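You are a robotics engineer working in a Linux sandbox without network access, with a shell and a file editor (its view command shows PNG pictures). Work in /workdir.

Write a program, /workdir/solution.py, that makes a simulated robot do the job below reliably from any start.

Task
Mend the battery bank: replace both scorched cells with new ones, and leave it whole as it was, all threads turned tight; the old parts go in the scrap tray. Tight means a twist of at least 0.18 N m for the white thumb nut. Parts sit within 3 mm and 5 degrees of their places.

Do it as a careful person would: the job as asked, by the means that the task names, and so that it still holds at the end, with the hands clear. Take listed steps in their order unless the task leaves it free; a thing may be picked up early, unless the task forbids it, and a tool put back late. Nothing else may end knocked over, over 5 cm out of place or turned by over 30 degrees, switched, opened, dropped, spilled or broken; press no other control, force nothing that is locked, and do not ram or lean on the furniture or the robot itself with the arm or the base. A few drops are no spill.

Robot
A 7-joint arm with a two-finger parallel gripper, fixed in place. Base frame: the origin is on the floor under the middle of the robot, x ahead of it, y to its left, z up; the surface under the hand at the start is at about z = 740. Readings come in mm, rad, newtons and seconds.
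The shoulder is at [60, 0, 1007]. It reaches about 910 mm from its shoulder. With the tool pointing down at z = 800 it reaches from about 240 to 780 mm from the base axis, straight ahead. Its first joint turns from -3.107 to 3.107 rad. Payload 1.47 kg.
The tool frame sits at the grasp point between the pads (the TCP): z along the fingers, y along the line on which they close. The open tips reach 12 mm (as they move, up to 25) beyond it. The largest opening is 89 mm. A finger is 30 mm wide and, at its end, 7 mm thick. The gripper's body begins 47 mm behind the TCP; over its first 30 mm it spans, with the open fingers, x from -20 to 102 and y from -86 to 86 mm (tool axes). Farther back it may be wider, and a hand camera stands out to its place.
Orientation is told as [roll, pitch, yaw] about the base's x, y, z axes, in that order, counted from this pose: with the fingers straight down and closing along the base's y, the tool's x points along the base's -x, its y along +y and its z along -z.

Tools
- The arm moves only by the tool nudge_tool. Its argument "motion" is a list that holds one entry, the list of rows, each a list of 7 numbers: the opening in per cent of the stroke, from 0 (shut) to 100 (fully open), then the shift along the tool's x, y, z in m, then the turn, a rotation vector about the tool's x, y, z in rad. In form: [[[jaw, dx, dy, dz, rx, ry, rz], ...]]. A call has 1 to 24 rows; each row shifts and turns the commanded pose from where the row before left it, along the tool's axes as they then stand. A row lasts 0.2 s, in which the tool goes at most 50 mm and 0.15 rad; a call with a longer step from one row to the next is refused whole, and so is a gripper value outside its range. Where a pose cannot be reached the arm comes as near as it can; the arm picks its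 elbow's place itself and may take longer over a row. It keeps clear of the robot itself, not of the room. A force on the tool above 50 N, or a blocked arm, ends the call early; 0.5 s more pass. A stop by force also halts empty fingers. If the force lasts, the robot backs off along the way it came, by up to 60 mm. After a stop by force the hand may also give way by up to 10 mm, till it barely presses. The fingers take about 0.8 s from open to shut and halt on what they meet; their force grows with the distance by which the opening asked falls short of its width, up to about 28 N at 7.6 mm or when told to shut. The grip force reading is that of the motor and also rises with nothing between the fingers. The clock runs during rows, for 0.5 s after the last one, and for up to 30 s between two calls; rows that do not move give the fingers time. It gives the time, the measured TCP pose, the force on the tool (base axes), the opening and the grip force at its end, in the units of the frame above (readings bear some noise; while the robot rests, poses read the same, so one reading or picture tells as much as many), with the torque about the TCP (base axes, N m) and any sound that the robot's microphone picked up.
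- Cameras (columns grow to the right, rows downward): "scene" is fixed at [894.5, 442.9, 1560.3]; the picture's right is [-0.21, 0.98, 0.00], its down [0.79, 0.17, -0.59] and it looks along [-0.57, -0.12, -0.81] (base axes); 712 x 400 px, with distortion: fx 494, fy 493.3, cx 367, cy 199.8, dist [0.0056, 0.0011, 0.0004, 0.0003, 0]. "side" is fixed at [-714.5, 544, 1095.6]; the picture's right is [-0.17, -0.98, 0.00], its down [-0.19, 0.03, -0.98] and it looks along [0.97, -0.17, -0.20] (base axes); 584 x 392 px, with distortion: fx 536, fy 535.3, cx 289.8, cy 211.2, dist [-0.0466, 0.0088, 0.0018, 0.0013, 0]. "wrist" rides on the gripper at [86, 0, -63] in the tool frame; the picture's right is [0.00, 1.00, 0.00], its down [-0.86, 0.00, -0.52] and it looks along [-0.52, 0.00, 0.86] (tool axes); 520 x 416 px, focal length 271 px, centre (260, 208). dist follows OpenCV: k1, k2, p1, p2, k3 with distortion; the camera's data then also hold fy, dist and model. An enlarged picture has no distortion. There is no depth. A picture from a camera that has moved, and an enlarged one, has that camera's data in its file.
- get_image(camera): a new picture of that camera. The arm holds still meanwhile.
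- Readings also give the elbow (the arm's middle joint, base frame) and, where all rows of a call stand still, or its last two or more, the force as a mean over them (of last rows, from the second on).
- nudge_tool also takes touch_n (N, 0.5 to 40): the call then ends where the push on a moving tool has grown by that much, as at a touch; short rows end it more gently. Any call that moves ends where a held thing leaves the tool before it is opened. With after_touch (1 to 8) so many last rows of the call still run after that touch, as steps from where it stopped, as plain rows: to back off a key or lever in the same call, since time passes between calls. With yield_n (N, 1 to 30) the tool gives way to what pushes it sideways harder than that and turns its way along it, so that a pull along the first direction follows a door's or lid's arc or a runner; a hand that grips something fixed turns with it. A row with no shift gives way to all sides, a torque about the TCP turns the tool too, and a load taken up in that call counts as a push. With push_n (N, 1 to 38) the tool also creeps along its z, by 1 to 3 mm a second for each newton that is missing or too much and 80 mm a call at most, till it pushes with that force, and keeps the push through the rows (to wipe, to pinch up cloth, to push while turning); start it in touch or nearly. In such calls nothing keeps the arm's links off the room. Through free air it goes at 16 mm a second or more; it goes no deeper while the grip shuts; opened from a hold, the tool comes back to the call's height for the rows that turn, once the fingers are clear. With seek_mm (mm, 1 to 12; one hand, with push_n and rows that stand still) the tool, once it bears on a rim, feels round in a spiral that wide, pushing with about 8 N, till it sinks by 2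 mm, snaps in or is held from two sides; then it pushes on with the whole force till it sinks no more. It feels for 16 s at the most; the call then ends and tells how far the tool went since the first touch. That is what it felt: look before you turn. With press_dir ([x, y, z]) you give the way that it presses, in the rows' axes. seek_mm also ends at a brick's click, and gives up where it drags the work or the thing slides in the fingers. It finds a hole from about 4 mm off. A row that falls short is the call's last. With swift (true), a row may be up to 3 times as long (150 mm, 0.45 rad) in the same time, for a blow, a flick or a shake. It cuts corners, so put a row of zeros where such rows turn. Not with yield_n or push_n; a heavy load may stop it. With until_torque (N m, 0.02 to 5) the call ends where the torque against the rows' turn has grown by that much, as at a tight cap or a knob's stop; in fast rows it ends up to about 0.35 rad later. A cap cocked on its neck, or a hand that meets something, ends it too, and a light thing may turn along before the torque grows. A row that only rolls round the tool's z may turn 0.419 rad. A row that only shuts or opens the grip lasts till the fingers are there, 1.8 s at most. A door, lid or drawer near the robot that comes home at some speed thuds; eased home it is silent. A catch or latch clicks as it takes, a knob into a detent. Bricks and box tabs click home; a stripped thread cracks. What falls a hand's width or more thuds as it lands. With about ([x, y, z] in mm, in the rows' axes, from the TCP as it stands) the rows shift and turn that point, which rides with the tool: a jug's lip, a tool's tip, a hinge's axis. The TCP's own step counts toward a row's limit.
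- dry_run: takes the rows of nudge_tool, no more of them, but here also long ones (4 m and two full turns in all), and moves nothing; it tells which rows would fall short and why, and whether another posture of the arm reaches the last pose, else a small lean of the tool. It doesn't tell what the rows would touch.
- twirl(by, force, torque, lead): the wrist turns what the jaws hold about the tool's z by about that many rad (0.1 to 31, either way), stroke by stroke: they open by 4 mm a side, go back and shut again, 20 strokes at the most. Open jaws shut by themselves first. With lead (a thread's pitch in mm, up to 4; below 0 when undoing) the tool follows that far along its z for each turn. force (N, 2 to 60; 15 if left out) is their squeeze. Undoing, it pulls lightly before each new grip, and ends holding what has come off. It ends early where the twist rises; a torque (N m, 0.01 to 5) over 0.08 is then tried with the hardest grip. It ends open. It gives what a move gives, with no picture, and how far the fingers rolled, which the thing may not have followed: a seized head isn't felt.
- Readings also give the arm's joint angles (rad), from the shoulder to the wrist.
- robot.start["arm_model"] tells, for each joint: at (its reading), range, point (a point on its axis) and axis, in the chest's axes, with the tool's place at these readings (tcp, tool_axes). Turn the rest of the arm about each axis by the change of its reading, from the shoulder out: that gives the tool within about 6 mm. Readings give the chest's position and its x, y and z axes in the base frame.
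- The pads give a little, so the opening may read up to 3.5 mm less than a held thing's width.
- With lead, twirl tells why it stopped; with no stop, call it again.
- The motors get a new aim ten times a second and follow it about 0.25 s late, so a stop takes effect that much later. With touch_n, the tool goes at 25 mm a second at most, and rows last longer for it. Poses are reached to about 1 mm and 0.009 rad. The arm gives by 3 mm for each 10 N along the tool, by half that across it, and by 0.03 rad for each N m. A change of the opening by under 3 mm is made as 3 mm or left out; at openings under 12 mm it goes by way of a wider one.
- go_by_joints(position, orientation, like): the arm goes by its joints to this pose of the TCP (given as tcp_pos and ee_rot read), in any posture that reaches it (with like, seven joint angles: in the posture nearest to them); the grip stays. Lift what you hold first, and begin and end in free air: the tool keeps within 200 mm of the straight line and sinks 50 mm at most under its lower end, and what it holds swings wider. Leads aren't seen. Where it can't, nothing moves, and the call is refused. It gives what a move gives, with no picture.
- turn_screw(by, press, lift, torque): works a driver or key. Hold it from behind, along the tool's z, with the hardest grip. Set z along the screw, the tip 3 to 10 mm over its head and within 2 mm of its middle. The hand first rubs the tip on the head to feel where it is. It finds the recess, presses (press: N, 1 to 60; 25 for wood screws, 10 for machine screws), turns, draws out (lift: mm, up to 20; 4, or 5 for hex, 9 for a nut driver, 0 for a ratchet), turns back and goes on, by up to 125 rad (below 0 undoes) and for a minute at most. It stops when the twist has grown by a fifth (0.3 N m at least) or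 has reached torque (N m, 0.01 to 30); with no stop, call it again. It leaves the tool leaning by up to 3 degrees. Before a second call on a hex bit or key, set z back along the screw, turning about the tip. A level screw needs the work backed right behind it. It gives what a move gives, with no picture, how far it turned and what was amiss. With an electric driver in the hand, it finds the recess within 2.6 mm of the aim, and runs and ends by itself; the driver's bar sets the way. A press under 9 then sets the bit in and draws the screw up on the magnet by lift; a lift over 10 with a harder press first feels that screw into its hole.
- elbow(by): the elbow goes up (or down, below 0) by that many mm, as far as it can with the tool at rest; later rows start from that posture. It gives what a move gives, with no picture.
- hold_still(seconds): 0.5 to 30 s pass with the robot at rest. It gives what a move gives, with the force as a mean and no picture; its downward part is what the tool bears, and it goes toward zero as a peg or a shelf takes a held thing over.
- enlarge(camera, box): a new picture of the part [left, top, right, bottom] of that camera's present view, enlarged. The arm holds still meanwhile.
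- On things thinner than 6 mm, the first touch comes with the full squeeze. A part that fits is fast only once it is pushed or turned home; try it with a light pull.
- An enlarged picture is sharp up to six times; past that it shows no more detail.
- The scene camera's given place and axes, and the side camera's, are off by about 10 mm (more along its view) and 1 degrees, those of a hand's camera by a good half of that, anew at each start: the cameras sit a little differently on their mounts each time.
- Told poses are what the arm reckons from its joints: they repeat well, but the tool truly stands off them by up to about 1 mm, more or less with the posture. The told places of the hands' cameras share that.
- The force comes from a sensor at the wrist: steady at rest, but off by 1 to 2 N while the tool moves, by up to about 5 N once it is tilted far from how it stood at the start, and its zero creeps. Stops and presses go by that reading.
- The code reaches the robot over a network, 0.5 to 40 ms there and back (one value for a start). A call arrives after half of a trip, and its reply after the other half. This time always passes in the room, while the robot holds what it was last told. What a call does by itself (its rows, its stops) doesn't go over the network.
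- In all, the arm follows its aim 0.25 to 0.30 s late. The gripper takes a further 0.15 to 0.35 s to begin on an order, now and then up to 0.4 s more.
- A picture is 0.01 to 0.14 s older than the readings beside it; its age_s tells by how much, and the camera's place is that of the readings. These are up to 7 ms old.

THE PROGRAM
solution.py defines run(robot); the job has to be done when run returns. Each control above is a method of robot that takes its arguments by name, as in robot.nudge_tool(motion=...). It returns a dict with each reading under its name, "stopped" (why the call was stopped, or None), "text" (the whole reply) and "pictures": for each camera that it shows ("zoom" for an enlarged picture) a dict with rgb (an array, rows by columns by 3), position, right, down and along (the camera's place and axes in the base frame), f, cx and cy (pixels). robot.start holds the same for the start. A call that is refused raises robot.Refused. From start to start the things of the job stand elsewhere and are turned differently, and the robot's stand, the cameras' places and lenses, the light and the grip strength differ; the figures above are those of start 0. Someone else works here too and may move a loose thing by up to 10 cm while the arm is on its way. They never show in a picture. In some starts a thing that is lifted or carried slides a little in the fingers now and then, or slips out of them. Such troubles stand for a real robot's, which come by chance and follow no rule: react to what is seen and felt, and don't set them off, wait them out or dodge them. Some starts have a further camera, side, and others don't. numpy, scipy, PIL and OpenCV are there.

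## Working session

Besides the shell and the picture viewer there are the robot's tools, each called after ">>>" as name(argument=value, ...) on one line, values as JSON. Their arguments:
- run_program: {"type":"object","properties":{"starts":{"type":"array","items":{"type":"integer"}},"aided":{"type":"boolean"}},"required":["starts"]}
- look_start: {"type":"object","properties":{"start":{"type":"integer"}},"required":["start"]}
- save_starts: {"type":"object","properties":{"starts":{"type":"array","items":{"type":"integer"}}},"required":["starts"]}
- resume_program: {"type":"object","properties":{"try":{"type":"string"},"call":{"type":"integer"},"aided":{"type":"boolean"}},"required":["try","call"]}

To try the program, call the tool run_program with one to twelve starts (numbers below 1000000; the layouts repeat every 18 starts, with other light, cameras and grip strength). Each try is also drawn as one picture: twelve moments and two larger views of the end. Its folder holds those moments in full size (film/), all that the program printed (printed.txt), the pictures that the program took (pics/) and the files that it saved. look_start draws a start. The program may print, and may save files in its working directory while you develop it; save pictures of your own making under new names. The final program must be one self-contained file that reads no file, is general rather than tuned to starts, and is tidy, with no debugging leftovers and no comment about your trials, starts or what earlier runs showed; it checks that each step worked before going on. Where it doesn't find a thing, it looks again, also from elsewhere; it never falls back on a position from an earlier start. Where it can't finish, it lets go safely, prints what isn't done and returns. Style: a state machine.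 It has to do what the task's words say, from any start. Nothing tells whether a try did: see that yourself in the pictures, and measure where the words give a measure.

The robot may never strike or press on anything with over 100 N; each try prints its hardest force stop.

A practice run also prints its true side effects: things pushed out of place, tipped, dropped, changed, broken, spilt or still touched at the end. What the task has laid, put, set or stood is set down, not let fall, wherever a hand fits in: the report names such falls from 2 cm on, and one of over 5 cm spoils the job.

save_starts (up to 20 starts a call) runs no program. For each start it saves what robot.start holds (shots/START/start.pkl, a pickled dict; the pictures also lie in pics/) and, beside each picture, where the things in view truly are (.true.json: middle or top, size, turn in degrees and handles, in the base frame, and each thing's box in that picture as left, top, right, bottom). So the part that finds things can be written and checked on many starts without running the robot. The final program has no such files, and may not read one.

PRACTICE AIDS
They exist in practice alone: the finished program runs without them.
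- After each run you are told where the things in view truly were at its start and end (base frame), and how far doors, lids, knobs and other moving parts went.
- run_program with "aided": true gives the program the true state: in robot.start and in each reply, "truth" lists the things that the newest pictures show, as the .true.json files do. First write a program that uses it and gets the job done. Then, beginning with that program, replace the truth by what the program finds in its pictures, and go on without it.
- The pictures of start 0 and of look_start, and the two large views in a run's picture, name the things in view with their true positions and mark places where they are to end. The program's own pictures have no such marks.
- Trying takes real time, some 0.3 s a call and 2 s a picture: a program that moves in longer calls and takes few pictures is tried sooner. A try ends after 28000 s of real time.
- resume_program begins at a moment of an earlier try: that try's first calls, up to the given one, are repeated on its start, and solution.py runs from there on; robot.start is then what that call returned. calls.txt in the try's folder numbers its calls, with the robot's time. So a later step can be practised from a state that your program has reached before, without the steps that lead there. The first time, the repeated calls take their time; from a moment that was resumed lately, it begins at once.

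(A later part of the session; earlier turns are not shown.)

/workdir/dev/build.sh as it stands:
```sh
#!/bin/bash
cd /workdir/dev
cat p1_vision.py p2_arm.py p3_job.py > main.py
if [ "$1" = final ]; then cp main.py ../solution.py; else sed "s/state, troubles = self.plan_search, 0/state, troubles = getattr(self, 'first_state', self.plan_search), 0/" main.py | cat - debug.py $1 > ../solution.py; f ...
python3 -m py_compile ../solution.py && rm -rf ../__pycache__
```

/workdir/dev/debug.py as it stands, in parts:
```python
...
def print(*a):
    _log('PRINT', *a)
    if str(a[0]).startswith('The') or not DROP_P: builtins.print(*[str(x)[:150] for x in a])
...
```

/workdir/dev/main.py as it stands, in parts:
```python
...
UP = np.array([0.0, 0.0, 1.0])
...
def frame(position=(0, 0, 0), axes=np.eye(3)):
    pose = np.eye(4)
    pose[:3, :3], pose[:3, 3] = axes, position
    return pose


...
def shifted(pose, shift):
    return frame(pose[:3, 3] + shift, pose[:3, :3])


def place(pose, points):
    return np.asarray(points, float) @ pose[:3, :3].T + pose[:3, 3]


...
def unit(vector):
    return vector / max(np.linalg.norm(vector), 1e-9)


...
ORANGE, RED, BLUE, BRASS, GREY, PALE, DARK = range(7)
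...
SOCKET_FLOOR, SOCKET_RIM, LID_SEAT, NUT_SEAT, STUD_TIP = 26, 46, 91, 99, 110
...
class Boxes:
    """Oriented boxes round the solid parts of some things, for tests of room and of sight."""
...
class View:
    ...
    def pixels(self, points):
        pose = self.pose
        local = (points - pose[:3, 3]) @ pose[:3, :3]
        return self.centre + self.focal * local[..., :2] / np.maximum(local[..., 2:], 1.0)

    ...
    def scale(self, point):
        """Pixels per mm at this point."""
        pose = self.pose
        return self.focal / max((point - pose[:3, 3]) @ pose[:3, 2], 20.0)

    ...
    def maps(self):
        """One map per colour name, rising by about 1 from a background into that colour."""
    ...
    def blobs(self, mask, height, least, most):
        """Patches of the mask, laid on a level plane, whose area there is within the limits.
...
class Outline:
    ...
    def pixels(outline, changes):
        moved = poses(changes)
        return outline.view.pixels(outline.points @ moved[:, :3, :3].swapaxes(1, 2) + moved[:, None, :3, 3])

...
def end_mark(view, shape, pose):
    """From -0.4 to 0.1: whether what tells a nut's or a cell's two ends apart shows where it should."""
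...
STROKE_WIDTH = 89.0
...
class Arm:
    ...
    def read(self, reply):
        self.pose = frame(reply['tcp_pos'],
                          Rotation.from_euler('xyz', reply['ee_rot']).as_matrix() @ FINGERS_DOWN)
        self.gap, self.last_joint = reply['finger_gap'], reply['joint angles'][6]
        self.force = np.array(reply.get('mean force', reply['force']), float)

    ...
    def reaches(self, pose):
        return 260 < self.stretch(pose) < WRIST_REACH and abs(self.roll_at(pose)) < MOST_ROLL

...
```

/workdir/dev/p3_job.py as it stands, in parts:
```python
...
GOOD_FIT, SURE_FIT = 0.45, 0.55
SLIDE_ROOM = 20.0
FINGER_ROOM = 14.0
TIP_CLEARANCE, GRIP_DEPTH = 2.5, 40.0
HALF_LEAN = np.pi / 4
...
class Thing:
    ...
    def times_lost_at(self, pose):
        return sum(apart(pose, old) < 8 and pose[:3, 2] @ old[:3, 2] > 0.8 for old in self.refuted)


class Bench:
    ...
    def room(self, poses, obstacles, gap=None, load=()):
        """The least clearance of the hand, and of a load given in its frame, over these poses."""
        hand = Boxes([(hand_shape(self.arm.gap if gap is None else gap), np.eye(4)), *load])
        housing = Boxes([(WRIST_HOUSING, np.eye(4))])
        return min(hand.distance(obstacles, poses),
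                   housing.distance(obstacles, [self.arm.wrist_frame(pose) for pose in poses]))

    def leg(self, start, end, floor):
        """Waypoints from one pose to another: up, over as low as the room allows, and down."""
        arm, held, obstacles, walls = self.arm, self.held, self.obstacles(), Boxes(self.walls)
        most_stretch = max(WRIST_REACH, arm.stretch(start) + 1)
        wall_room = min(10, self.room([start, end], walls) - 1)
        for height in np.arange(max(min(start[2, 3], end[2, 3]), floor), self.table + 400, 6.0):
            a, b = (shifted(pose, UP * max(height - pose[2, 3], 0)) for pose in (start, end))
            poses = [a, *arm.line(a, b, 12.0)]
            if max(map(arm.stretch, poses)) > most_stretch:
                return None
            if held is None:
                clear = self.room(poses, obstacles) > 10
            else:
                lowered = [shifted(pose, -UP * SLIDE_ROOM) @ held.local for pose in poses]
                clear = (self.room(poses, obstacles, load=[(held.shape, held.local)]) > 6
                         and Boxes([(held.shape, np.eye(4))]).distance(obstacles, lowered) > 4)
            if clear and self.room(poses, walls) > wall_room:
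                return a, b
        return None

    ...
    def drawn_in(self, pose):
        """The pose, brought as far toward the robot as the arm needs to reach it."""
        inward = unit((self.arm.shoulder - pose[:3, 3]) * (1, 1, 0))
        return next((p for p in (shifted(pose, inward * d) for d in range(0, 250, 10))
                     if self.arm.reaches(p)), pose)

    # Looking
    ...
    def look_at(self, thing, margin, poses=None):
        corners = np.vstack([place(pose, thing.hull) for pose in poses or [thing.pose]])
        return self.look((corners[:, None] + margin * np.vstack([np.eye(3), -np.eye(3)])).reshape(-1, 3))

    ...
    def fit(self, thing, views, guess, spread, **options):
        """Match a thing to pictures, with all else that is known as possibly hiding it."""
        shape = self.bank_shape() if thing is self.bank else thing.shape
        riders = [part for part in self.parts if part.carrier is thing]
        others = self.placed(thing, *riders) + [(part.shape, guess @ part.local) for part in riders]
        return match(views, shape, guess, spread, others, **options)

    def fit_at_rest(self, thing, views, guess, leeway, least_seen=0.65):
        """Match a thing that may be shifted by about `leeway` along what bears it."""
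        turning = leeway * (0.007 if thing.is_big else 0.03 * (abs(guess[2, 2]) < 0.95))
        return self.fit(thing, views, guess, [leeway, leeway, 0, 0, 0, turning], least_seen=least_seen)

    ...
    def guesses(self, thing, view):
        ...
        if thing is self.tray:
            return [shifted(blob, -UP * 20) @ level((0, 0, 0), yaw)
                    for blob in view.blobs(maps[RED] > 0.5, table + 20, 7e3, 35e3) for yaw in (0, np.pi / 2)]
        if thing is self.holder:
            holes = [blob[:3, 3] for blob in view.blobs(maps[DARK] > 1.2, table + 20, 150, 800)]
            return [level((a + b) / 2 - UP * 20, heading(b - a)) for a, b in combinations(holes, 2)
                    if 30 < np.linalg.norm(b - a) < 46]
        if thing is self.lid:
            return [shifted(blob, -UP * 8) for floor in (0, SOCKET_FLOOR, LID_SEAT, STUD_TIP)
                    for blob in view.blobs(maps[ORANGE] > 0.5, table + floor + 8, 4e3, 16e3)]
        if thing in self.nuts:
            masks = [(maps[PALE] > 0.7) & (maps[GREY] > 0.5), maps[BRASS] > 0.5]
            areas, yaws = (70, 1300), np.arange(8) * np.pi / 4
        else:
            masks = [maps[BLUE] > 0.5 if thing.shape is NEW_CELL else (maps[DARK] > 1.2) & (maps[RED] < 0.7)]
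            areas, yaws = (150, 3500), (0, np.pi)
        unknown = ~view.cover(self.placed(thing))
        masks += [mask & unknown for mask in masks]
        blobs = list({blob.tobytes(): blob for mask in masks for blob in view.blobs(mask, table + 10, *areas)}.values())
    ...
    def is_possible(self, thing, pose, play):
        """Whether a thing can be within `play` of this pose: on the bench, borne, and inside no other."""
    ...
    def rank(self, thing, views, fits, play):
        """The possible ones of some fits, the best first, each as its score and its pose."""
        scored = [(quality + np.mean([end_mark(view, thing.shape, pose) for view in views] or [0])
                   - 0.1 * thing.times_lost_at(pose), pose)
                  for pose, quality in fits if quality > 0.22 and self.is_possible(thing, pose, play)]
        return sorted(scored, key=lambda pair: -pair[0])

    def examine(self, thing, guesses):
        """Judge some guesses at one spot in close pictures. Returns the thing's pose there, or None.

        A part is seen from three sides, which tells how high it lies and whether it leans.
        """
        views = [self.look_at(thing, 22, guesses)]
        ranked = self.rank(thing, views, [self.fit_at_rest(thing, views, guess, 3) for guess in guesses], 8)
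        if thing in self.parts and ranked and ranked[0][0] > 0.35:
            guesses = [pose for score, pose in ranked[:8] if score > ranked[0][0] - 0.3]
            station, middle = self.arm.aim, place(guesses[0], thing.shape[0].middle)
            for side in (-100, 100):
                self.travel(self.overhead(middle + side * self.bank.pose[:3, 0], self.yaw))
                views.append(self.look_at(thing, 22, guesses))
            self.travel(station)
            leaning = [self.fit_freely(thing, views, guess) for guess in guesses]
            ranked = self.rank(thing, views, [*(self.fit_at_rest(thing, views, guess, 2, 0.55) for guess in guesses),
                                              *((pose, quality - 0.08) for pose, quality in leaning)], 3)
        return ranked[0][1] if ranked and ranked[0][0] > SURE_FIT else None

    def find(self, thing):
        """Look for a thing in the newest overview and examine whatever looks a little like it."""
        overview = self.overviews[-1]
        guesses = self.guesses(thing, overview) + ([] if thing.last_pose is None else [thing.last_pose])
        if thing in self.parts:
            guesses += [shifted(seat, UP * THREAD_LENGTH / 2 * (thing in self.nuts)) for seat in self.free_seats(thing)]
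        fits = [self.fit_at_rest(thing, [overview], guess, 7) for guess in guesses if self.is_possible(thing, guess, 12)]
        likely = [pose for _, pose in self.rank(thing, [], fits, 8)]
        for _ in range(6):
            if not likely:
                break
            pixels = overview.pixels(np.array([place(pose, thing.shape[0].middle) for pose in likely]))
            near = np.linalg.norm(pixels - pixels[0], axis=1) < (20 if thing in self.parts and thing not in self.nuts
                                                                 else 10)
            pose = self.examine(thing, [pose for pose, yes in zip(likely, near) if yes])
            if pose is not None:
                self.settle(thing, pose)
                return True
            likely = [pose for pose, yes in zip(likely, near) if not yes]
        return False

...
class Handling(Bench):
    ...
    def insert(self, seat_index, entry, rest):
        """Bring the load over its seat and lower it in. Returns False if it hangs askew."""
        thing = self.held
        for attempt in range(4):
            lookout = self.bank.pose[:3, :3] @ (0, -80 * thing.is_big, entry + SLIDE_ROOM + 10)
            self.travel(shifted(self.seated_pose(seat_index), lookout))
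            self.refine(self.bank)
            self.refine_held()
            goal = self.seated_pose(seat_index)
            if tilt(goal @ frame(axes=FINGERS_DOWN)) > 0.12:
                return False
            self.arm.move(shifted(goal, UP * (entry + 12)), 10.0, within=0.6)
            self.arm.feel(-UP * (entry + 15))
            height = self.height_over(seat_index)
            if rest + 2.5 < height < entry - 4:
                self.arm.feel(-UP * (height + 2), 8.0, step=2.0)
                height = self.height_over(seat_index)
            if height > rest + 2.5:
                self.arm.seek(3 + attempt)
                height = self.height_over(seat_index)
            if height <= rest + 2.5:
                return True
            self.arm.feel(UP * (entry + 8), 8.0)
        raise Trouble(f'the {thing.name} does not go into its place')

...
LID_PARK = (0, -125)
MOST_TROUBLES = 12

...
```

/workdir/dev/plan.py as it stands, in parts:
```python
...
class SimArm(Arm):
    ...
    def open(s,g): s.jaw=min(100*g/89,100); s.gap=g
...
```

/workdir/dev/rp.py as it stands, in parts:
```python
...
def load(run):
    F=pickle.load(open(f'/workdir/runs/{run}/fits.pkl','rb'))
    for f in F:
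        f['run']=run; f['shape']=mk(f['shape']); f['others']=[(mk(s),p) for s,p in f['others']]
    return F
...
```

```bash
cd /workdir/dev; for f in p1_vision p2_arm p3_job; do cp $f.py $f.025; done; python3 - <<'E'
s=open('p3_job.py').read()
def rep(old,new,n=1):
    global s
    assert s.count(old)==n,(old,s.count(old))
    s=s.replace(old,new)
rep("rest + 2.5","rest + SEAT_PLAY",3)
rep("SLIDE_ROOM = 20.0\nFINGER_ROOM = 14.0\n","SLIDE_ROOM, FINGER_ROOM, SEAT_PLAY = 20.0, 14.0, 1.6\n")
rep('''        """The pose, brought as far toward the robot as the arm needs to reach it."""
        inward = unit((self.arm.shoulder - pose[:3, 3]) * (1, 1, 0))
        return next((p for p in (shifted(pose, inward * d) for d in range(0, 250, 10))
                     if self.arm.reaches(p)), pose)
''','''        """The pose, brought toward the robot until the arm reaches it and it is well off the walls."""
        inward, walls = unit((self.arm.shoulder - pose[:3, 3]) * (1, 1, 0)), Boxes(self.walls)
        return next((p for p in (shifted(pose, inward * d) for d in range(0, 400, 10))
                     if self.arm.reaches(p) and self.room([p], walls, STROKE_WIDTH) > 25), pose)
''')
rep('''        wall_room = min(10, self.room([start, end], walls) - 1)
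''','''        wall_room = min(10, self.room([start], walls) - 1, max(self.room([end], walls) - 1, -1))
''')
rep('''            return [shifted(blob, -UP * 8) for floor in (0, SOCKET_FLOOR, LID_SEAT, STUD_TIP)
                    for blob in view.blobs(maps[ORANGE] > 0.5, table + floor + 8, 4e3, 16e3)]
''','''            return [blob @ frame((x, 0, -8)) for floor in (0, SOCKET_FLOOR, LID_SEAT, STUD_TIP)
                    for blob in view.blobs(maps[ORANGE] > 0.5, table + floor + 8, 3e3, 16e3)
                    for x in range(-60, 61, 15)]
''')
rep('''        A part is seen from three sides, which tells how high it lies and whether it leans.
        """
        views = [self.look_at(thing, 22, guesses)]
        ranked = self.rank(thing, views, [self.fit_at_rest(thing, views, guess, 3) for guess in guesses], 8)
        if thing in self.parts and ranked and ranked[0][0] > 0.35:
''','''        A part is seen from three sides, which tells how high it lies and whether it leans.
        """
        views = [self.look_at(thing, 22, guesses)]
        ranked = self.rank(thing, views, [self.fit_at_rest(thing, views, guess, 3) for guess in guesses], 8)
        if thing in self.parts and ranked and ranked[0][0] > 0.35:
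''')
rep('''        """The possible ones of some fits, the best first, each as its score and its pose."""
        scored = [(quality + np.mean([end_mark(view, thing.shape, pose) for view in views] or [0])
                   - 0.1 * thing.times_lost_at(pose), pose)
                  for pose, quality in fits if quality > 0.22 and self.is_possible(thing, pose, play)]
        return sorted(scored, key=lambda pair: -pair[0])
''','''        """The possible ones of some fits, the best first, each as its score and its pose."""
        scored = [(quality + np.mean([end_mark(view, thing.shape, pose) for view in views] or [0])
                   - 0.1 * thing.times_lost_at(pose), pose)
                  for pose, quality in fits if quality > 0.22 and self.is_possible(thing, pose, play)]
        return sorted(scored, key=lambda pair: -pair[0])
''')
rep('''            ranked = self.rank(thing, views, [*(self.fit_at_rest(thing, views, guess, 2, 0.55) for guess in guesses),
                                              *((pose, quality - 0.08) for pose, quality in leaning)], 3)
        return''','''            fits = [*(self.fit_at_rest(thing, views, guess, 2, 0.55) for guess in guesses),
                    *((pose, quality - 0.08) for pose, quality in leaning)]
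            best = max(quality for _, quality in fits)
            ranked = self.rank(thing, views, [fit for fit in fits if fit[1] > best - 0.2], 3)
        return''')
rep('''            pixels = overview.pixels(np.array([place(pose, thing.shape[0].middle) for pose in likely]))
            near = np.linalg.norm(pixels - pixels[0], axis=1) < (20 if thing in self.parts and thing not in self.nuts
                                                                 else 10)
''','''            pixels = overview.pixels(np.array([place(pose, thing.shape[0].middle) for pose in likely]))
            radius = max(thing.shape[0].half.max(), 15) * overview.scale(likely[0][:3, 3])
            near = np.linalg.norm(pixels - pixels[0], axis=1) < radius
''')
rep("MOST_TROUBLES = 12","MOST_TROUBLES = 24")
open('p3_job.py','w').write(s)
E
cat > x_drop.py <<'E'
MOST_TROUBLES=9
DROP_P={'lid':0.10,'thumb nut':0.3,'new cell':0.15,'scorched cell':0.08}
SHIFT_P=0.0
MOST_DROPS=3
E
./build.sh x_drop.py; python3 plan.py 0
```

```text
0 0 ok [([151, 50], 0.0), ([315, -35], 0.0), ([-220, -1], 0.0)] ['14/0.0', '18/0.0', '18/0.0', '14/0.0'] [] high140 2s
0 1 ok [([147, 30], 0.0), ([-42, 85], 0.0), ([-219, 0], 0.0)] ['14/0.0', '18/0.0', '18/0.0', '14/0.0'] [] high140 2s
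0 2 ok [([37, 88], 0.0), ([251, 118], 0.0), ([-220, -1], 0.0)] ['14/0.0', '18/0.0', '18/0.0', '14/0.0'] [] high140 2s
0 3 ok [([62, -102], 0.0), ([162, 124], 0.0), ([-220, 0], 0.0)] ['14/0.0', '18/0.0', '18/0.6', '18/0.0', '14/0.0'] [] high140 2s
0 4 ok [([340, -57], 0.0), ([310, 37], 0.0), ([-191, 35], 0.0)] ['14/0.0', '18/0.0', '18/0.0', '14/0.0'] [] high140 2s
0 5 ok [([254, 163], 0.0), ([163, 123], 0.0), ([-219, 0], 0.0)] ['14/0.0', '18/0.1', '18/0.0', '18/0.6', '18/0.0', '14/0.0'] [] high140 2s
0 6 ok [([322, 31], 0.0), ([226, -47], 0.0), ([-220, -1], 0.0)] ['14/0.0', '18/0.0', '18/0.0', '14/0.0'] [] high140 2s
0 7 ok [([62, -157], 0.0), ([243, -103], 0.0), ([-220, 1], 0.0)] ['14/0.0', '18/0.0', '18/0.0', '14/0.0'] [] high140 2s
0 8 ok [([90, 148], 0.0), ([132, -69], 0.0), ([-220, -1], 0.0)] ['14/0.0', '18/0.0', '18/0.6', '18/0.0', '14/0.0'] [] high140 2s
0 9 ok [([237, -139], 0.0), ([234, 118], 0.0), ([-220, 0], 0.0)] ['14/0.0', '18/0.0', '18/0.0', '14/0.0'] [] high140 2s
0 10 ok [([122, 107], 0.0), ([165, -64], 0.0), ([-219, 0], 0.0)] ['14/0.0', '18/0.0', '18/0.0', '14/0.0'] [] high140 2s
0 11 ok [([197, -170], 0.0), ([156, 79], 0.0), ([-219, 0], 0.0)] ['14/0.0', '18/0.0', '18/0.0', '14/0.0'] [] high140 2s
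0 12 ok [([99, -160], 0.0), ([-9, 76], 0.0), ([-221, 0], 0.0)] ['14/0.0', '18/0.0', '18/0.0', '14/0.0'] [] high140 2s
0 13 ok [([238, 58], 0.0), ([54, -98], 0.0), ([-220, 0], 0.0)] ['14/0.0', '18/0.0', '18/0.0', '14/0.0'] [] high140 2s
0 14 ok [([153, 61], 0.0), ([301, 14], 0.0), ([-220, -1], 0.0)] ['14/0.0', '18/0.0', '18/0.1', '18/0.0', '14/0.0'] [] high140 2s
0 15 ok [([-24, -146], 0.0), ([159, 124], 0.0), ([-220, 0], 0.0)] ['14/0.0', '18/0.0', '18/0.0', '14/0.0'] [] high140 2s
0 16 ok [([-47, -160], 0.0), ([339, -78], 0.0), ([-220, -1], 0.0)] ['14/0.0', '18/0.0', '18/0.0', '14/0.0'] [] high140 2s
0 17 ok [([246, -67], 0.0), ([-44, 175], 0.0), ([-220, 0], 0.0)] ['14/0.0', '18/0.0', '18/0.6', '18/0.0', '14/0.0'] [] high140 3s
```

>>> run_program(starts=[52,55,56,57,58,59,60,61], aided=true)

```text
start 52: the program ran to its end; ended at 1005 s after 720 calls; force stops 0; side effects: none; picture: runs/026_start52/film.png
truly, at the start (base frame, mm): blue cell middle [378.0, 470.0, 798.0], turned -45.0 degrees; blue cell middle [278.0, 344.0, 772.0], turned -86.0 degrees; blue cell middle [414.0, 433.0, 798.0], turned -45.0 degrees; blue cell middle [433.0, 414.0, 798.0], turned -45.0 degrees; blue cell middle [609.0, 129.0, 772.0], turned 130.0 degrees; blue cell middle [470.0, 378.0, 798.0], turned -45.0 degrees; orange contact lid middle [424.0, 424.0, 844.0], turned -45.0 degrees; white thumb nut middle [354.0, 493.0, 846.0], turned -45.0 degrees; white thumb nut middle [493.0, 354.0, 846.0], turned -45.0 degrees; scorched cell middle [396.0, 451.0, 798.0], turned -45.0 degrees; scorched cell middle [451.0, 396.0, 798.0], turned -45.0 degrees; scrap tray top [268.0, 579.0, 744.0], turned -45.0 degrees; cell holder middle [579.0, 268.0, 750.0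], turned -45.0 degrees; battery bank case middle [424.0, 424.0, 795.0], turned -45.0 degrees
truly, at the end (base frame, mm): blue cell middle [374.0, 467.0, 798.0], turned -45.0 degrees; blue cell middle [393.0, 448.0, 798.0], turned -87.0 degrees; blue cell middle [411.0, 430.0, 798.0], turned -45.0 degrees; blue cell middle [429.0, 411.0, 798.0], turned -45.0 degrees; blue cell middle [448.0, 393.0, 798.0], turned 128.0 degrees; blue cell middle [466.0, 374.0, 798.0], turned -45.0 degrees; orange contact lid middle [419.0, 421.0, 844.0], turned -45.0 degrees; white thumb nut middle [351.0, 490.0, 846.0], turned -83.0 degrees; white thumb nut middle [489.0, 351.0, 846.0], turned -48.0 degrees; scorched cell middle [279.0, 540.0, 776.0], turned -44.0 degrees; scorched cell middle [264.0, 556.0, 776.0], turned -44.0 degrees; scrap tray top [268.0, 579.0, 744.0], turned -45.0 degrees; cell holder middle [579.0, 268.0, 750.0], turned -45.0 degrees; battery bank case middle [420.0, 421.0, 795.0], turned -45.0 degrees; leaflet middle [580.0, 573.0, 873.0], turned -41.0 degrees
The battery bank is mended.

start 55: the program ran to its end; ended at 1040 s after 787 calls; force stops 0; side effects: none; picture: runs/026_start55/film.png
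truly, at the start (base frame, mm): blue cell middle [448.0, 399.0, 798.0], turned -45.0 degrees; blue cell middle [619.0, 270.0, 772.0], turned 28.0 degrees; blue cell middle [485.0, 362.0, 798.0], turned -45.0 degrees; blue cell middle [503.0, 344.0, 798.0], turned -45.0 degrees; blue cell middle [524.0, 443.0, 772.0], turned -27.0 degrees; blue cell middle [540.0, 307.0, 798.0], turned -45.0 degrees; orange contact lid middle [494.0, 353.0, 844.0], turned -45.0 degrees; white thumb nut middle [425.0, 422.0, 846.0], turned -45.0 degrees; white thumb nut middle [564.0, 284.0, 846.0], turned -45.0 degrees; scorched cell middle [467.0, 380.0, 798.0], turned -45.0 degrees; scorched cell middle [522.0, 325.0, 798.0], turned -45.0 degrees; scrap tray top [339.0, 508.0, 744.0], turned -45.0 degrees
truly, at the end (base frame, mm): blue cell middle [447.0, 398.0, 798.0], turned -45.0 degrees; blue cell middle [522.0, 325.0, 798.0], turned -168.0 degrees; blue cell middle [484.0, 362.0, 798.0], turned -45.0 degrees; blue cell middle [503.0, 343.0, 798.0], turned -45.0 degrees; blue cell middle [466.0, 380.0, 798.0], turned -27.0 degrees; blue cell middle [540.0, 307.0, 798.0], turned -45.0 degrees; orange contact lid middle [494.0, 352.0, 844.0], turned -45.0 degrees; white thumb nut middle [424.0, 421.0, 846.0], turned -65.0 degrees; white thumb nut middle [563.0, 284.0, 846.0], turned 96.0 degrees; scorched cell middle [350.0, 470.0, 776.0], turned -45.0 degrees; scorched cell middle [334.0, 485.0, 776.0], turned -36.0 degrees; scrap tray top [339.0, 508.0, 744.0], turned -45.0 degrees; battery bank case middle [493.0, 353.0, 795.0], turned -45.0 degrees; cell holder middle [650.0, 197.0, 750.0], turned -45.0 degrees; scrap tray middle [339.0, 508.0, 755.0], turned -45.0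 degrees
The battery bank is mended.

start 56: the program ran to its end; ended at 1054 s after 795 calls; force stops 0; side effects: none; picture: runs/026_start56/film.png
truly, at the start (base frame, mm): blue cell middle [307.0, 470.0, 798.0], turned -45.0 degrees; blue cell middle [441.0, 460.0, 772.0], turned -27.0 degrees; blue cell middle [344.0, 433.0, 798.0], turned -45.0 degrees; blue cell middle [362.0, 414.0, 798.0], turned -45.0 degrees; blue cell middle [614.0, 330.0, 772.0], turned 178.0 degrees; blue cell middle [399.0, 378.0, 798.0], turned -45.0 degrees; orange contact lid middle [353.0, 424.0, 844.0], turned -45.0 degrees; white thumb nut middle [284.0, 493.0, 846.0], turned -45.0 degrees; white thumb nut middle [422.0, 354.0, 846.0], turned -45.0 degrees; scorched cell middle [325.0, 451.0, 798.0], turned -45.0 degrees; scorched cell middle [380.0, 396.0, 798.0], turned -45.0 degrees; scrap tray top [197.0, 579.0, 744.0], turned -45.0 degrees; white patch lead middle [-24.0, 631.0, 742.0]; scrap tray middle [197.0, 579.0, 755.0], turned -45.0 degrees; white plug middle [-111.0, 688.0, 746.0], turned -135.0 degrees; yellow patch lead middle [54.0, 709.0, 742.0]
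truly, at the end (base frame, mm): blue cell middle [305.0, 467.0, 798.0], turned -45.0 degrees; blue cell middle [379.0, 394.0, 798.0], turned -26.0 degrees; blue cell middle [341.0, 431.0, 798.0], turned -45.0 degrees; blue cell middle [360.0, 412.0, 798.0], turned -45.0 degrees; blue cell middle [323.0, 449.0, 798.0], turned 4.0 degrees; blue cell middle [397.0, 376.0, 798.0], turned -45.0 degrees; orange contact lid middle [349.0, 421.0, 844.0], turned -45.0 degrees; white thumb nut middle [281.0, 491.0, 846.0], turned -12.0 degrees; white thumb nut middle [420.0, 352.0, 846.0], turned 75.0 degrees; scorched cell middle [174.0, 558.0, 753.0], turned 42.0 degrees; scorched cell middle [223.0, 553.0, 776.0], turned -35.0 degrees; scrap tray top [197.0, 579.0, 744.0], turned -45.0 degrees; cell holder middle [508.0, 268.0, 750.0], turned -45.0 degrees; battery bank case middle [351.0, 422.0, 795.0], turned -45.0 degrees; leaflet middle [491.0, 622.0, 873.0], turned -50.0 degrees
The battery bank is mended.

start 57: the program ran to its end; ended at 926 s after 683 calls; force stops 0; side effects: none; picture: runs/026_start57/film.png
truly, at the start (base frame, mm): blue cell middle [749.0, 65.0, 798.0], turned -90.0 degrees; blue cell middle [647.0, -62.0, 772.0], turned 144.0 degrees; blue cell middle [749.0, 13.0, 798.0], turned -90.0 degrees; blue cell middle [749.0, -13.0, 798.0], turned -90.0 degrees; blue cell middle [873.0, -162.0, 772.0], turned 130.0 degrees; blue cell middle [749.0, -65.0, 798.0], turned -90.0 degrees; orange contact lid middle [749.0, 0.0, 844.0], turned -90.0 degrees; white thumb nut middle [749.0, 98.0, 846.0], turned -90.0 degrees; white thumb nut middle [749.0, -98.0, 846.0], turned -90.0 degrees; scorched cell middle [749.0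, 39.0, 798.0], turned -90.0 degrees; scorched cell middle [749.0, -39.0, 798.0], turned -90.0 degrees; scrap tray top [749.0, 220.0, 744.0], turned -90.0 degrees
truly, at the end (base frame, mm): blue cell middle [748.0, 65.0, 798.0], turned -90.0 degrees; blue cell middle [748.0, -40.0, 798.0], turned 144.0 degrees; blue cell middle [748.0, 13.0, 798.0], turned -90.0 degrees; blue cell middle [747.0, -14.0, 798.0], turned -90.0 degrees; blue cell middle [748.0, 39.0, 798.0], turned 146.0 degrees; blue cell middle [748.0, -65.0, 798.0], turned -90.0 degrees; orange contact lid middle [748.0, 0.0, 844.0], turned -90.0 degrees; white thumb nut middle [748.0, 98.0, 846.0], turned -126.0 degrees; white thumb nut middle [747.0, -98.0, 846.0], turned -106.0 degrees; scorched cell middle [729.0, 208.0, 776.0], turned -91.0 degrees; scorched cell middle [729.0, 185.0, 776.0], turned -90.0 degrees; scrap tray top [749.0, 220.0, 744.0], turned -90.0 degrees; battery bank case middle [748.0, 0.0, 795.0], turned -90.0 degrees; cell holder middle [749.0, -220.0, 750.0], turned -90.0 degrees; scrap tray middle [749.0, 220.0, 755.0], turned -90.0 degrees
The battery bank is mended.

start 58: the program ran to its end; ended at 625 s after 529 calls; force stops 0; side effects: none; picture: runs/026_start58/film.png
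truly, at the start (base frame, mm): blue cell middle [342.0, 505.0, 798.0], turned -45.0 degrees; blue cell middle [588.0, 178.0, 772.0], turned 42.0 degrees; blue cell middle [379.0, 468.0, 798.0], turned -45.0 degrees; blue cell middle [397.0, 450.0, 798.0], turned -45.0 degrees; blue cell middle [634.0, 266.0, 772.0], turned -26.0 degrees; blue cell middle [434.0, 413.0, 798.0], turned -45.0 degrees; orange contact lid middle [388.0, 459.0, 844.0], turned -45.0 degrees; white thumb nut middle [319.0, 528.0, 846.0], turned -45.0 degrees; white thumb nut middle [458.0, 390.0, 846.0], turned -45.0 degrees; scorched cell middle [361.0, 486.0, 798.0], turned -45.0 degrees; scorched cell middle [416.0, 431.0, 798.0], turned -45.0 degrees; scrap tray top [278.0, 619.0, 744.0], turned -137.0 degrees; cell holder middle [544.0, 303.0, 750.0], turned -45.0 degrees
truly, at the end (base frame, mm): blue cell middle [340.0, 503.0, 798.0], turned -44.0 degrees; blue cell middle [415.0, 431.0, 798.0], turned 41.0 degrees; blue cell middle [378.0, 467.0, 798.0], turned -44.0 degrees; blue cell middle [396.0, 448.0, 798.0], turned -44.0 degrees; blue cell middle [359.0, 484.0, 798.0], turned -26.0 degrees; blue cell middle [434.0, 412.0, 798.0], turned -44.0 degrees; orange contact lid middle [387.0, 457.0, 844.0], turned -44.0 degrees; white thumb nut middle [276.0, 489.0, 755.0], turned -52.0 degrees; white thumb nut middle [436.0, 294.0, 747.0], turned -44.0 degrees; scorched cell middle [266.0, 579.0, 776.0], turned -45.0 degrees; scorched cell middle [243.0, 603.0, 776.0], turned -44.0 degrees; scrap tray top [278.0, 619.0, 744.0], turned -137.0 degrees; cell holder middle [544.0, 303.0, 750.0], turned -45.0 degrees; battery bank case middle [387.0, 458.0, 795.0], turned -44.0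 degrees; leaflet middle [575.0, 657.0, 873.0], turned -47.0 degrees
The job is not finished: nuts not tightened (2).

start 59: the program ran to its end; ended at 1023 s after 751 calls; force stops 0; side effects: none; picture: runs/026_start59/film.png
truly, at the start (base frame, mm): blue cell middle [342.0, 576.0, 798.0], turned -45.0 degrees; blue cell middle [683.0, 466.0, 772.0], turned 179.0 degrees; blue cell middle [379.0, 539.0, 798.0], turned -45.0 degrees; blue cell middle [397.0, 520.0, 798.0], turned -45.0 degrees; blue cell middle [590.0, 502.0, 772.0], turned -173.0 degrees; blue cell middle [434.0, 484.0, 798.0], turned -45.0 degrees; orange contact lid middle [388.0, 530.0, 844.0], turned -45.0 degrees; white thumb nut middle [319.0, 599.0, 846.0], turned -45.0 degrees; white thumb nut middle [458.0, 460.0, 846.0], turned -45.0 degrees; scorched cell middle [361.0, 557.0, 798.0], turned -45.0 degrees; scorched cell middle [416.0, 502.0, 798.0], turned -45.0 degrees; scrap tray top [233.0, 685.0, 744.0], turned -45.0 degrees; cell holder middle [544.0, 374.0, 750.0], turned -45.0 degrees; battery bank case middle [388.0, 530.0, 795.0], turned -45.0 degrees
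truly, at the end (base frame, mm): blue cell middle [341.0, 574.0, 798.0], turned -45.0 degrees; blue cell middle [359.0, 555.0, 798.0], turned -57.0 degrees; blue cell middle [377.0, 537.0, 798.0], turned -45.0 degrees; blue cell middle [396.0, 518.0, 798.0], turned -45.0 degrees; blue cell middle [414.0, 500.0, 798.0], turned 157.0 degrees; blue cell middle [432.0, 481.0, 798.0], turned -45.0 degrees; orange contact lid middle [386.0, 528.0, 844.0], turned -45.0 degrees; white thumb nut middle [318.0, 597.0, 846.0], turned -45.0 degrees; white thumb nut middle [455.0, 458.0, 846.0], turned -59.0 degrees; scorched cell middle [243.0, 646.0, 776.0], turned -45.0 degrees; scorched cell middle [228.0, 662.0, 776.0], turned -45.0 degrees; scrap tray top [233.0, 685.0, 744.0], turned -45.0 degrees; cell holder middle [544.0, 374.0, 750.0], turned -45.0 degrees; battery bank case middle [387.0, 528.0, 795.0], turned -45.0 degrees
The battery bank is mended.

start 60: the program ran to its end; ended at 1131 s after 805 calls; force stops 0; side effects: none; picture: runs/026_start60/film.png
truly, at the start (base frame, mm): blue cell middle [378.0, 470.0, 798.0], turned -45.0 degrees; blue cell middle [674.0, 218.0, 772.0], turned 38.0 degrees; blue cell middle [414.0, 433.0, 798.0], turned -45.0 degrees; blue cell middle [433.0, 414.0, 798.0], turned -45.0 degrees; blue cell middle [551.0, 231.0, 772.0], turned -40.0 degrees; blue cell middle [470.0, 378.0, 798.0], turned -45.0 degrees; orange contact lid middle [424.0, 424.0, 844.0], turned -45.0 degrees; white thumb nut middle [354.0, 493.0, 846.0], turned -45.0 degrees; white thumb nut middle [493.0, 354.0, 846.0], turned -45.0 degrees; scorched cell middle [396.0, 451.0, 798.0], turned -45.0 degrees; scorched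 cell middle [451.0, 396.0, 798.0], turned -45.0 degrees; scrap tray top [268.0, 579.0, 744.0], turned -45.0 degrees; battery bank case middle [424.0, 424.0, 795.0], turned -45.0 degrees; cell holder middle [579.0, 268.0, 750.0], turned -45.0 degrees
truly, at the end (base frame, mm): blue cell middle [375.0, 465.0, 798.0], turned -44.0 degrees; blue cell middle [393.0, 447.0, 798.0], turned 39.0 degrees; blue cell middle [413.0, 429.0, 798.0], turned -44.0 degrees; blue cell middle [431.0, 411.0, 798.0], turned -44.0 degrees; blue cell middle [451.0, 393.0, 798.0], turned -39.0 degrees; blue cell middle [469.0, 375.0, 798.0], turned -44.0 degrees; orange contact lid middle [421.0, 421.0, 844.0], turned -44.0 degrees; white thumb nut middle [351.0, 488.0, 846.0], turned -82.0 degrees; white thumb nut middle [493.0, 353.0, 846.0], turned 17.0 degrees; scorched cell middle [279.0, 540.0, 776.0], turned -40.0 degrees; scorched cell middle [254.0, 564.0, 776.0], turned -45.0 degrees; scrap tray top [268.0, 579.0, 744.0], turned -45.0 degrees; cell holder middle [579.0, 268.0, 750.0], turned -45.0 degrees; battery bank case middle [422.0, 420.0, 795.0], turned -44.0 degrees; leaflet middle [544.0, 629.0, 873.0], turned -54.0 degrees
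The battery bank is mended.

start 61: the program ran to its end; ended at 242 s after 261 calls; force stops 0; side effects: none; picture: runs/026_start61/film.png
truly, at the start (base frame, mm): blue cell middle [342.0, 434.0, 798.0], turned -45.0 degrees; blue cell middle [321.0, 233.0, 772.0], turned 170.0 degrees; blue cell middle [379.0, 397.0, 798.0], turned -45.0 degrees; blue cell middle [397.0, 379.0, 798.0], turned -45.0 degrees; blue cell middle [487.0, 143.0, 772.0], turned -118.0 degrees; blue cell middle [434.0, 342.0, 798.0], turned -45.0 degrees; orange contact lid middle [388.0, 388.0, 844.0], turned -45.0 degrees; white thumb nut middle [319.0, 457.0, 846.0], turned -45.0 degrees; white thumb nut middle [458.0, 319.0, 846.0], turned -45.0 degrees; scorched cell middle [361.0, 416.0, 798.0], turned -45.0 degrees; scorched cell middle [416.0, 361.0, 798.0], turned -45.0 degrees; scrap tray top [233.0, 544.0, 744.0], turned -45.0 degrees; battery bank case middle [388.0, 388.0, 795.0], turned -45.0 degrees; scrap tray middle [233.0, 544.0, 755.0], turned -45.0 degrees; leaflet middle [600.0, 533.0, 873.0], turned -47.0 degrees; cell holder middle [544.0, 233.0, 750.0], turned -45.0 degrees
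truly, at the end (base frame, mm): blue cell middle [342.0, 434.0, 798.0], turned -45.0 degrees; blue cell middle [321.0, 233.0, 772.0], turned 170.0 degrees; blue cell middle [379.0, 397.0, 798.0], turned -45.0 degrees; blue cell middle [397.0, 379.0, 798.0], turned -45.0 degrees; blue cell middle [487.0, 143.0, 772.0], turned -118.0 degrees; blue cell middle [434.0, 342.0, 798.0], turned -45.0 degrees; orange contact lid middle [388.0, 388.0, 844.0], turned -45.0 degrees; white thumb nut middle [319.0, 457.0, 846.0], turned -45.0 degrees; white thumb nut middle [458.0, 319.0, 846.0], turned -45.0 degrees; scorched cell middle [361.0, 416.0, 798.0], turned -45.0 degrees; scorched cell middle [416.0, 361.0, 798.0], turned -45.0 degrees; scrap tray top [233.0, 544.0, 744.0], turned -45.0 degrees
The job is not finished: scorched cells not in the tray (2), new cells not in the bank (2), nuts not tightened (2).
```

```bash
cd /workdir/dev; python3 sum.py 026_start{52,55,56,57,58,59,60,61}; grep -v "^  #" ../runs/026_start61/log.txt | cut -c1-160 | sed -n 5,60p
```

```text
== 026_start52
INJECT drop thumb nut from [-98.0,0.0,124.0] row 0 of 1
INJECT drop thumb nut from [-98.0,-3.0,140.0] row 2 of 4
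INJECT drop lid from [-0.0,-72.0,140.0] row 4 of 5
    #340 T nut[-109,-135,13]t90y143
PRINT The battery bank is mended.
== 026_start55
INJECT drop thumb nut from [-97.0,-72.0,50.0] row 1 of 4
    #334 T new[152,-82,9]t90y-172
INJECT drop new cell from [211.0,-74.0,50.0] row 2 of 8
INJECT drop new cell from [39.0,1.0,76.0] row 1 of 2
PRINT fit_cell: the arm did not get to where it was sent
PRINT recover: the arm did not get to where it was sent
   (x2)
PRINT The battery bank is mended.
== 026_start56
INJECT drop thumb nut from [-97.0,0.0,140.0] row 2 of 4
INJECT drop thumb nut from [98.0,-72.0,140.0] row 3 of 5
INJECT drop scorched cell from [-39.0,-72.0,56.0] row 1 of 7
    #303 T old[-27,-58,9]t90y87
PRINT scrap_cell: the scorched cell is not where it was
    #500 T new[-14,-68,9]t90y134 | T old[-223,-31,13]t90y88
    #783 T old[-222,-27,13]t90y87
PRINT The battery bank is mended.
== 026_start57
INJECT drop new cell from [62.0,-102.0,49.0] row 1 of 2
INJECT drop new cell from [-39.0,-72.0,68.0] row 2 of 4
INJECT drop new cell from [-14.0,-94.0,51.0] row 1 of 2
PRINT The battery bank is mended.
== 026_start58
INJECT drop thumb nut from [-97.0,-3.0,140.0] row 0 of 4
    #123 T nut[-101,-54,15]t118y-8
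INJECT drop scorched cell from [39.0,-72.0,50.0] row 8 of 12
PRINT fit_nut: the hand cannot get at the thumb nut
   (x8)
PRINT The job is not finished: nuts not tightened (2).
== 026_start59
INJECT drop thumb nut from [-98.0,-1.0,140.0] row 2 of 4
INJECT drop thumb nut from [99.0,-73.0,140.0] row 0 of 5
INJECT drop new cell from [255.0,-104.0,50.0] row 6 of 14
    #401 T new[101,-100,9]t90y66
PRINT fit_cell: the new cell slipped out of the fingers
PRINT The battery bank is mended.
== 026_start60
INJECT drop thumb nut from [-97.0,-0.0,139.0] row 2 of 4
    #154 T nut[-65,-154,7]t180y-7
INJECT drop thumb nut from [98.0,0.0,125.0] row 0 of 1
INJECT drop scorched cell from [-38.0,-72.0,74.0] row 0 of 1
PRINT fit_nut: the thumb nut is not where it was
PRINT The battery bank is mended.
== 026_start61
    #31 T new[63,-158,32]t0y-145! | B newNone
PRINT look_round: the arm did not get to where it was sent
PRINT recover: the arm did not get to where it was sent
   (x9)
PRINT The job is not finished: scorched cells not in the tray (2), new cells not in the bank (2), nuts not tightened (2)
survey #31 t33
 FIT#36 is_still_there battery bank q0.86 at[-0.9,0.2,0.0] tilt0.0 d[-0.9,0.2,0.0] ERR[-1.4,0.5,-0.3] ttilt 0 dyaw 0.1 m0.00
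 FIT#37 examine1 scrap tray q0.79 at[-218.9,0.3,0.0] tilt0.0 d[-0.2,0.0,0.0] ERR[-0.4,-0.2,-0.3] ttilt 0 m0.00
 FIT#37 examine1 scrap tray q0.46 at[-228.9,-9.7,0.0] tilt0.0 d[-0.7,0.5,0.0] ERR[-10.4,-10.2,-0.3] ttilt 0 m0.00
 FIT#38 examine1 cell holder q1.00 at[220.0,-0.3,0.0] tilt0.0 d[-0.0,-0.0,0.0]  m0.00
 FIT#42 examine1 new cell q0.64 at[243.2,-104.2,0.0] tilt0.0 d[-0.3,-0.0,0.0] ERR[-1.3,-0.1,0.2] ttilt 0 m0.10
 FIT#42 examine1 new cell q0.64 at[242.3,-102.9,4.0] tilt0.0 d[-0.3,-0.0,0.0] ERR[-2.2,1.3,4.2] ttilt 0 m0.10
 FIT#50 examine3F new cell q0.61 at[243.3,-104.6,-0.3] tilt0.4 d[0.1,-0.4,-0.3] ERR[-1.2,-0.3,-0.1] ttilt 0 m0.10
 FIT#50 examine3F new cell q0.61 at[243.2,-104.2,-0.2] tilt0.1 d[0.9,-1.4,-4.2] ERR[-1.2,-0.1,-0.0] ttilt 0 m0.10
 FIT#50 examine3 new cell q0.61 at[243.2,-104.1,0.0] tilt0.0 d[0.0,0.1,0.0] ERR[-1.2,-0.0,0.2] ttilt 0 m0.10
 FIT#50 examine3 new cell q0.46 at[242.4,-103.6,4.0] tilt0.0 d[0.1,-0.7,0.0] ERR[-2.1,0.5,4.2] ttilt 0 m0.10
 FIT#51 examine1 new cell q0.56 at[239.2,-97.5,20.0] tilt0.0 d[0.2,-0.1,0.0] ERR[-5.3,6.6,20.2] ttilt 0 m0.10
 FIT#60 examine1 new cell q0.55 at[62.1,-157.2,0.0] tilt0.0 d[-0.0,0.4,0.0] ERR[-1.2,0.3,0.2] ttilt 0 m0.10
 FIT#60 examine1 new cell q0.52 at[63.4,-155.3,4.0] tilt0.0 d[-0.0,0.3,0.0] ERR[-0.0,2.3,4.2] ttilt 0 m0.10
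   TRUE   blue cell [63.0,-158.0,32.0] tilt 0 yaw -145
   TRUE   blue cell [244.0,-104.0,32.0] tilt 0 yaw -73
   TRUE   scrap tray [-219.0,1.0,15.0] tilt 0 yaw -0
   TRUE   cell holder [221.0,-0.0,10.0] tilt 0 yaw -0
   BELIEF scrap tray ('[-219.0,0.0,15.0]', 'tilt 0')
   BELIEF cell holder ('[220.0,-0.0,10.0]', 'tilt 0')
   BELIEF new cell ('[243.0,-104.0,32.0]', 'tilt 0')
   BELIEF new cell None
PRINT look_round: the arm did not get to where it was sent
recover #63 t64
survey #63 t64
 FIT#67 is_still_there battery bank q0.85 at[0.1,-0.0,0.0] tilt0.0 d[0.1,-0.0,0.0] ERR[-1.3,0.5,-0.3] ttilt 0 dyaw 0.1 m0.00
 FIT#68 is_still_there scrap tray q0.79 at[-218.9,0.3,0.0] tilt0.0 d[0.2,0.1,0.0] ERR[-0.3,-0.1,-0.3] ttilt 0 m0.00
 FIT#69 is_still_there cell holder q1.00 at[219.9,-0.2,0.0] tilt0.0 d[-0.0,-0.0,0.0]  m0.00
 FIT#73 is_still_there new cell q0.64 at[243.3,-103.8,0.0] tilt0.0 d[0.1,0.2,0.0] ERR[-1.1,0.2,0.2] ttilt 0 m0.10
 FIT#74 examine1 new cell q0.29 at[238.1,-95.2,26.0] tilt0.0 d[0.4,-0.3,0.0] ERR[-6.4,8.7,26.2] ttilt 0 m0.10
 FIT#83 examine1 new cell q0.55 at[62.5,-157.4,0.0] tilt0.0 d[0.4,-0.2,0.0] ERR[-0.9,0.1,0.2] ttilt 0 m0.10
 FIT#83 examine1 new cell q0.53 at[63.7,-155.4,4.0] tilt0.0 d[0.3,-0.2,0.0] ERR[0.4,2.1,4.2] ttilt 0 m0.10
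   TRUE   blue cell [63.0,-158.0,32.0] tilt 0 yaw -145
   TRUE   blue cell [244.0,-104.0,32.0] tilt 0 yaw -73
   TRUE   scrap tray [-219.0,0.0,15.0] tilt 0 yaw -0
   TRUE   cell holder [221.0,-0.0,10.0] tilt 0 yaw -0
   BELIEF scrap tray ('[-219.0,0.0,15.0]', 'tilt 0')
   BELIEF cell holder ('[220.0,-0.0,10.0]', 'tilt 0')
   BELIEF new cell ('[243.0,-104.0,32.0]', 'tilt 0')
   BELIEF new cell None
PRINT recover: the arm did not get to where it was sent
recover #86 t84
survey #86 t84
 FIT#90 is_still_there battery bank q0.87 at[-0.1,-0.2,0.0] tilt0.0 d[-0.1,-0.2,0.0] ERR[-1.4,0.3,-0.3] ttilt 0 dyaw 0.1 m0.00
 FIT#91 is_still_there scrap tray q0.79 at[-219.0,0.5,0.0] tilt0.0 d[-0.3,-0.0,0.0] ERR[-0.5,-0.1,-0.3] ttilt 0 m0.00
 FIT#92 is_still_there cell holder q1.00 at[220.0,-0.1,0.0] tilt0.0 d[0.1,-0.1,0.0]  m0.00
 FIT#96 is_still_there new cell q0.64 at[243.7,-103.7,0.0] tilt0.0 d[0.3,-0.1,0.0] ERR[-0.9,0.1,0.2] ttilt 0 m0.10
 FIT#97 examine1 new cell q0.31 at[238.5,-95.1,26.0] tilt0.0 d[0.6,-0.0,0.0] ERR[-6.0,8.7,26.2] ttilt 0 m0.10
 FIT#106 examine1 new cell q0.54 at[62.2,-156.8,0.0] tilt0.0 d[-0.4,0.4,0.0] ERR[-1.3,0.5,0.2] ttilt 0 m0.10
 FIT#106 examine1 new cell q0.51 at[63.4,-154.9,4.0] tilt0.0 d[-0.4,0.4,0.0] ERR[-0.1,2.5,4.2] ttilt 0 m0.10
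   TRUE   blue cell [63.0,-157.0,32.0] tilt 0 yaw -145
   TRUE   blue cell [245.0,-104.0,32.0] tilt 0 yaw -73
   TRUE   scrap tray [-218.0,1.0,15.0] tilt 0 yaw -0
   TRUE   cell holder [221.0,0.0,10.0] tilt 0 yaw -0
   BELIEF scrap tray ('[-219.0,0.0,15.0]', 'tilt 0')
   BELIEF cell holder ('[220.0,-0.0,10.0]', 'tilt 0')
```

```bash
cd /workdir/runs; grep -n "  #5[2-9] \|  #6[0-3] " 026_start61/log.txt | cut -c1-330; grep -n -B7 "PRINT fit_cell: the arm did not" 026_start55/log.txt | cut -c1-330;  grep -n -B4 "PRINT recover: the arm did not" 026_start55/log.txt | cut -c1-330 | head -12; grep -n -B6 "PRINT fit_cell: the arm did not" 025_start50/log.txt | cut -c1-330; python3 - <<'E'
import pickle
s=pickle.load(open('026_start61/start.pkl','rb')); print(s['chest position'], s['arm_model']['range'])
E
```

```text
48:  #52 t52 n4  p[139.3,-138.7,311.3] q7 -0.44 F[-0.6,-0.4,-0.5] Mz-0.01 gap88.8  
49:  #53 t53 n1  p[139.3,-138.4,311.2] q7 -0.44 F[-0.7,-0.3,-0.4] Mz-0.02 gap88.8  
50:  #55 t54 n6  p[339.3,-138.5,311.1] q7 -0.94 F[-0.5,-0.5,-0.2] Mz-0.01 gap88.8  
51:  #56 t55 n1  p[338.7,-138.5,310.9] q7 -0.94 F[-0.4,0.0,-0.3] Mz-0.03 gap88.8  
52:  #58 t57 n6  p[168.5,-31.3,309.4] q7 -0.43 F[-0.7,-0.3,-0.5] Mz-0.02 gap88.8  
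53:  #59 t58 n1  p[170.3,-31.3,310.8] q7 -0.46 F[-0.7,-0.1,-0.7] Mz-0.03 gap88.8  
56:  #61 t62 n13  p[37.3,-442.4,311.9] q7 0.53 F[-0.8,0.0,-0.3] Mz-0.04 gap88.8  out of reach, approached as far as the arm can: row 13 (row 13: the arm would meet the robot's body; short by 17.0 mm and 0.0 rad)
57:  #62 t63 n1  p[37.1,-442.5,312.1] q7 0.53 F[-0.7,-0.1,-0.4] Mz-0.03 gap88.8  out of reach, approached as far as the arm can: row 1 (row 1: the arm would meet the robot's body; short by 18.0 mm and 0.0 rad)
58:  #63 t64 n1  p[37.1,-442.5,312.0] q7 0.53 F[-0.7,-0.3,-0.4] Mz-0.02 gap88.8  out of reach, approached as far as the arm can: row 1 (row 1: the arm would meet the robot's body; short by 18.0 mm and 0.0 rad)
705-fit_cell #515 t669
706-make_handy #515 t669 new cell
707-pick #515 t669 new cell
708-  #516 t670 n1  p[39.5,-0.2,146.2] q7 -1.14 F[0.1,-0.4,0.0] Mz0.00 gap32.0  
709-  #517 t671 n4  p[-22.9,65.0,126.9] q7 -1.04 F[0.0,-0.6,-0.1] Mz0.02 gap32.0  out of reach, approached as far as the arm can: row 4 (row 4: joint 1 at its end (1 is at the shoulder); short by 30.0 mm and 0.0 rad)
710-  #518 t672 n1  p[-22.5,65.2,127.3] q7 -1.04 F[-0.1,-0.4,-0.2] Mz0.00 gap32.0  out of reach, approached as far as the arm can: row 1 (row 1: joint 1 at its end (1 is at the shoulder); short by 30.0 mm and 0.0 rad)
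711-  #519 t673 n1  p[-22.4,65.1,127.3] q7 -1.04 F[0.2,-0.5,0.1] Mz0.00 gap32.0  out of reach, approached as far as the arm can: row 1 (row 1: joint 1 at its end (1 is at the shoulder); short by 30.0 mm and 0.0 rad)
712:PRINT fit_cell: the arm did not get to where it was sent
731-   BELIEF thumb nut ('[98.0,-75.0,10.0]', 'tilt 0')
732-   BELIEF new cell ('[-44.0,86.0,32.0]', 'tilt 0')
733-   BELIEF scorched cell ('[-185.0,-19.0,36.0]', 'tilt 0')
734-   BELIEF scorched cell ('[-208.0,-19.0,36.0]', 'tilt 0')
735:PRINT recover: the arm did not get to where it was sent
--
754-   BELIEF thumb nut ('[98.0,-75.0,10.0]', 'tilt 0')
755-   BELIEF new cell ('[-44.0,86.0,32.0]', 'tilt 0')
756-   BELIEF scorched cell ('[-185.0,-19.0,36.0]', 'tilt 0')
757-   BELIEF scorched cell ('[-208.0,-19.0,36.0]', 'tilt 0')
758:PRINT recover: the arm did not get to where it was sent
442- FIT#369 is_still_there battery bank q0.97 at[0.2,0.1,0.0] tilt0.0 d[0.2,0.1,0.0] ERR[1.4,0.7,0.1] ttilt 0 dyaw -0.3 m0.00
443- FIT#370 refine_held new cell q0.72 at[38.4,0.6,75.9] tilt0.2 d[-0.2,0.1,0.0] ERR[1.0,0.5,0.5] ttilt 0 m0.10
444- FIT#370 refine_held new cell q0.73 at[38.4,0.6,75.5] tilt0.3 d[-0.2,0.1,-0.4] ERR[1.1,0.4,0.1] ttilt 0 m0.10
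445-  #371 t498 n2  p[46.8,0.8,112.0] q7 -1.31 F[-0.3,-0.4,5.5] Mz-0.02 gap18.4  
446-  #372 t499 n1  p[46.1,0.4,109.5] q7 -1.31 F[-0.1,0.0,3.7] Mz-0.01 gap18.4  
447-  #373 t500 n1  p[47.7,-1.6,101.5] q7 -1.31 F[0.6,1.1,0.3] Mz0.02 gap18.4  
448:PRINT fit_cell: the arm did not get to where it was sent
[0.0, 0.0, 1007.1] [[-3.05433, 3.05433], [-2.02458, 2.05949], [-3.05433, 3.05433], [-0.05236, 3.15905], [-3.05433, 3.05433], [-1.65806, 3.10669], [-3.05433, 3.05433]]
```

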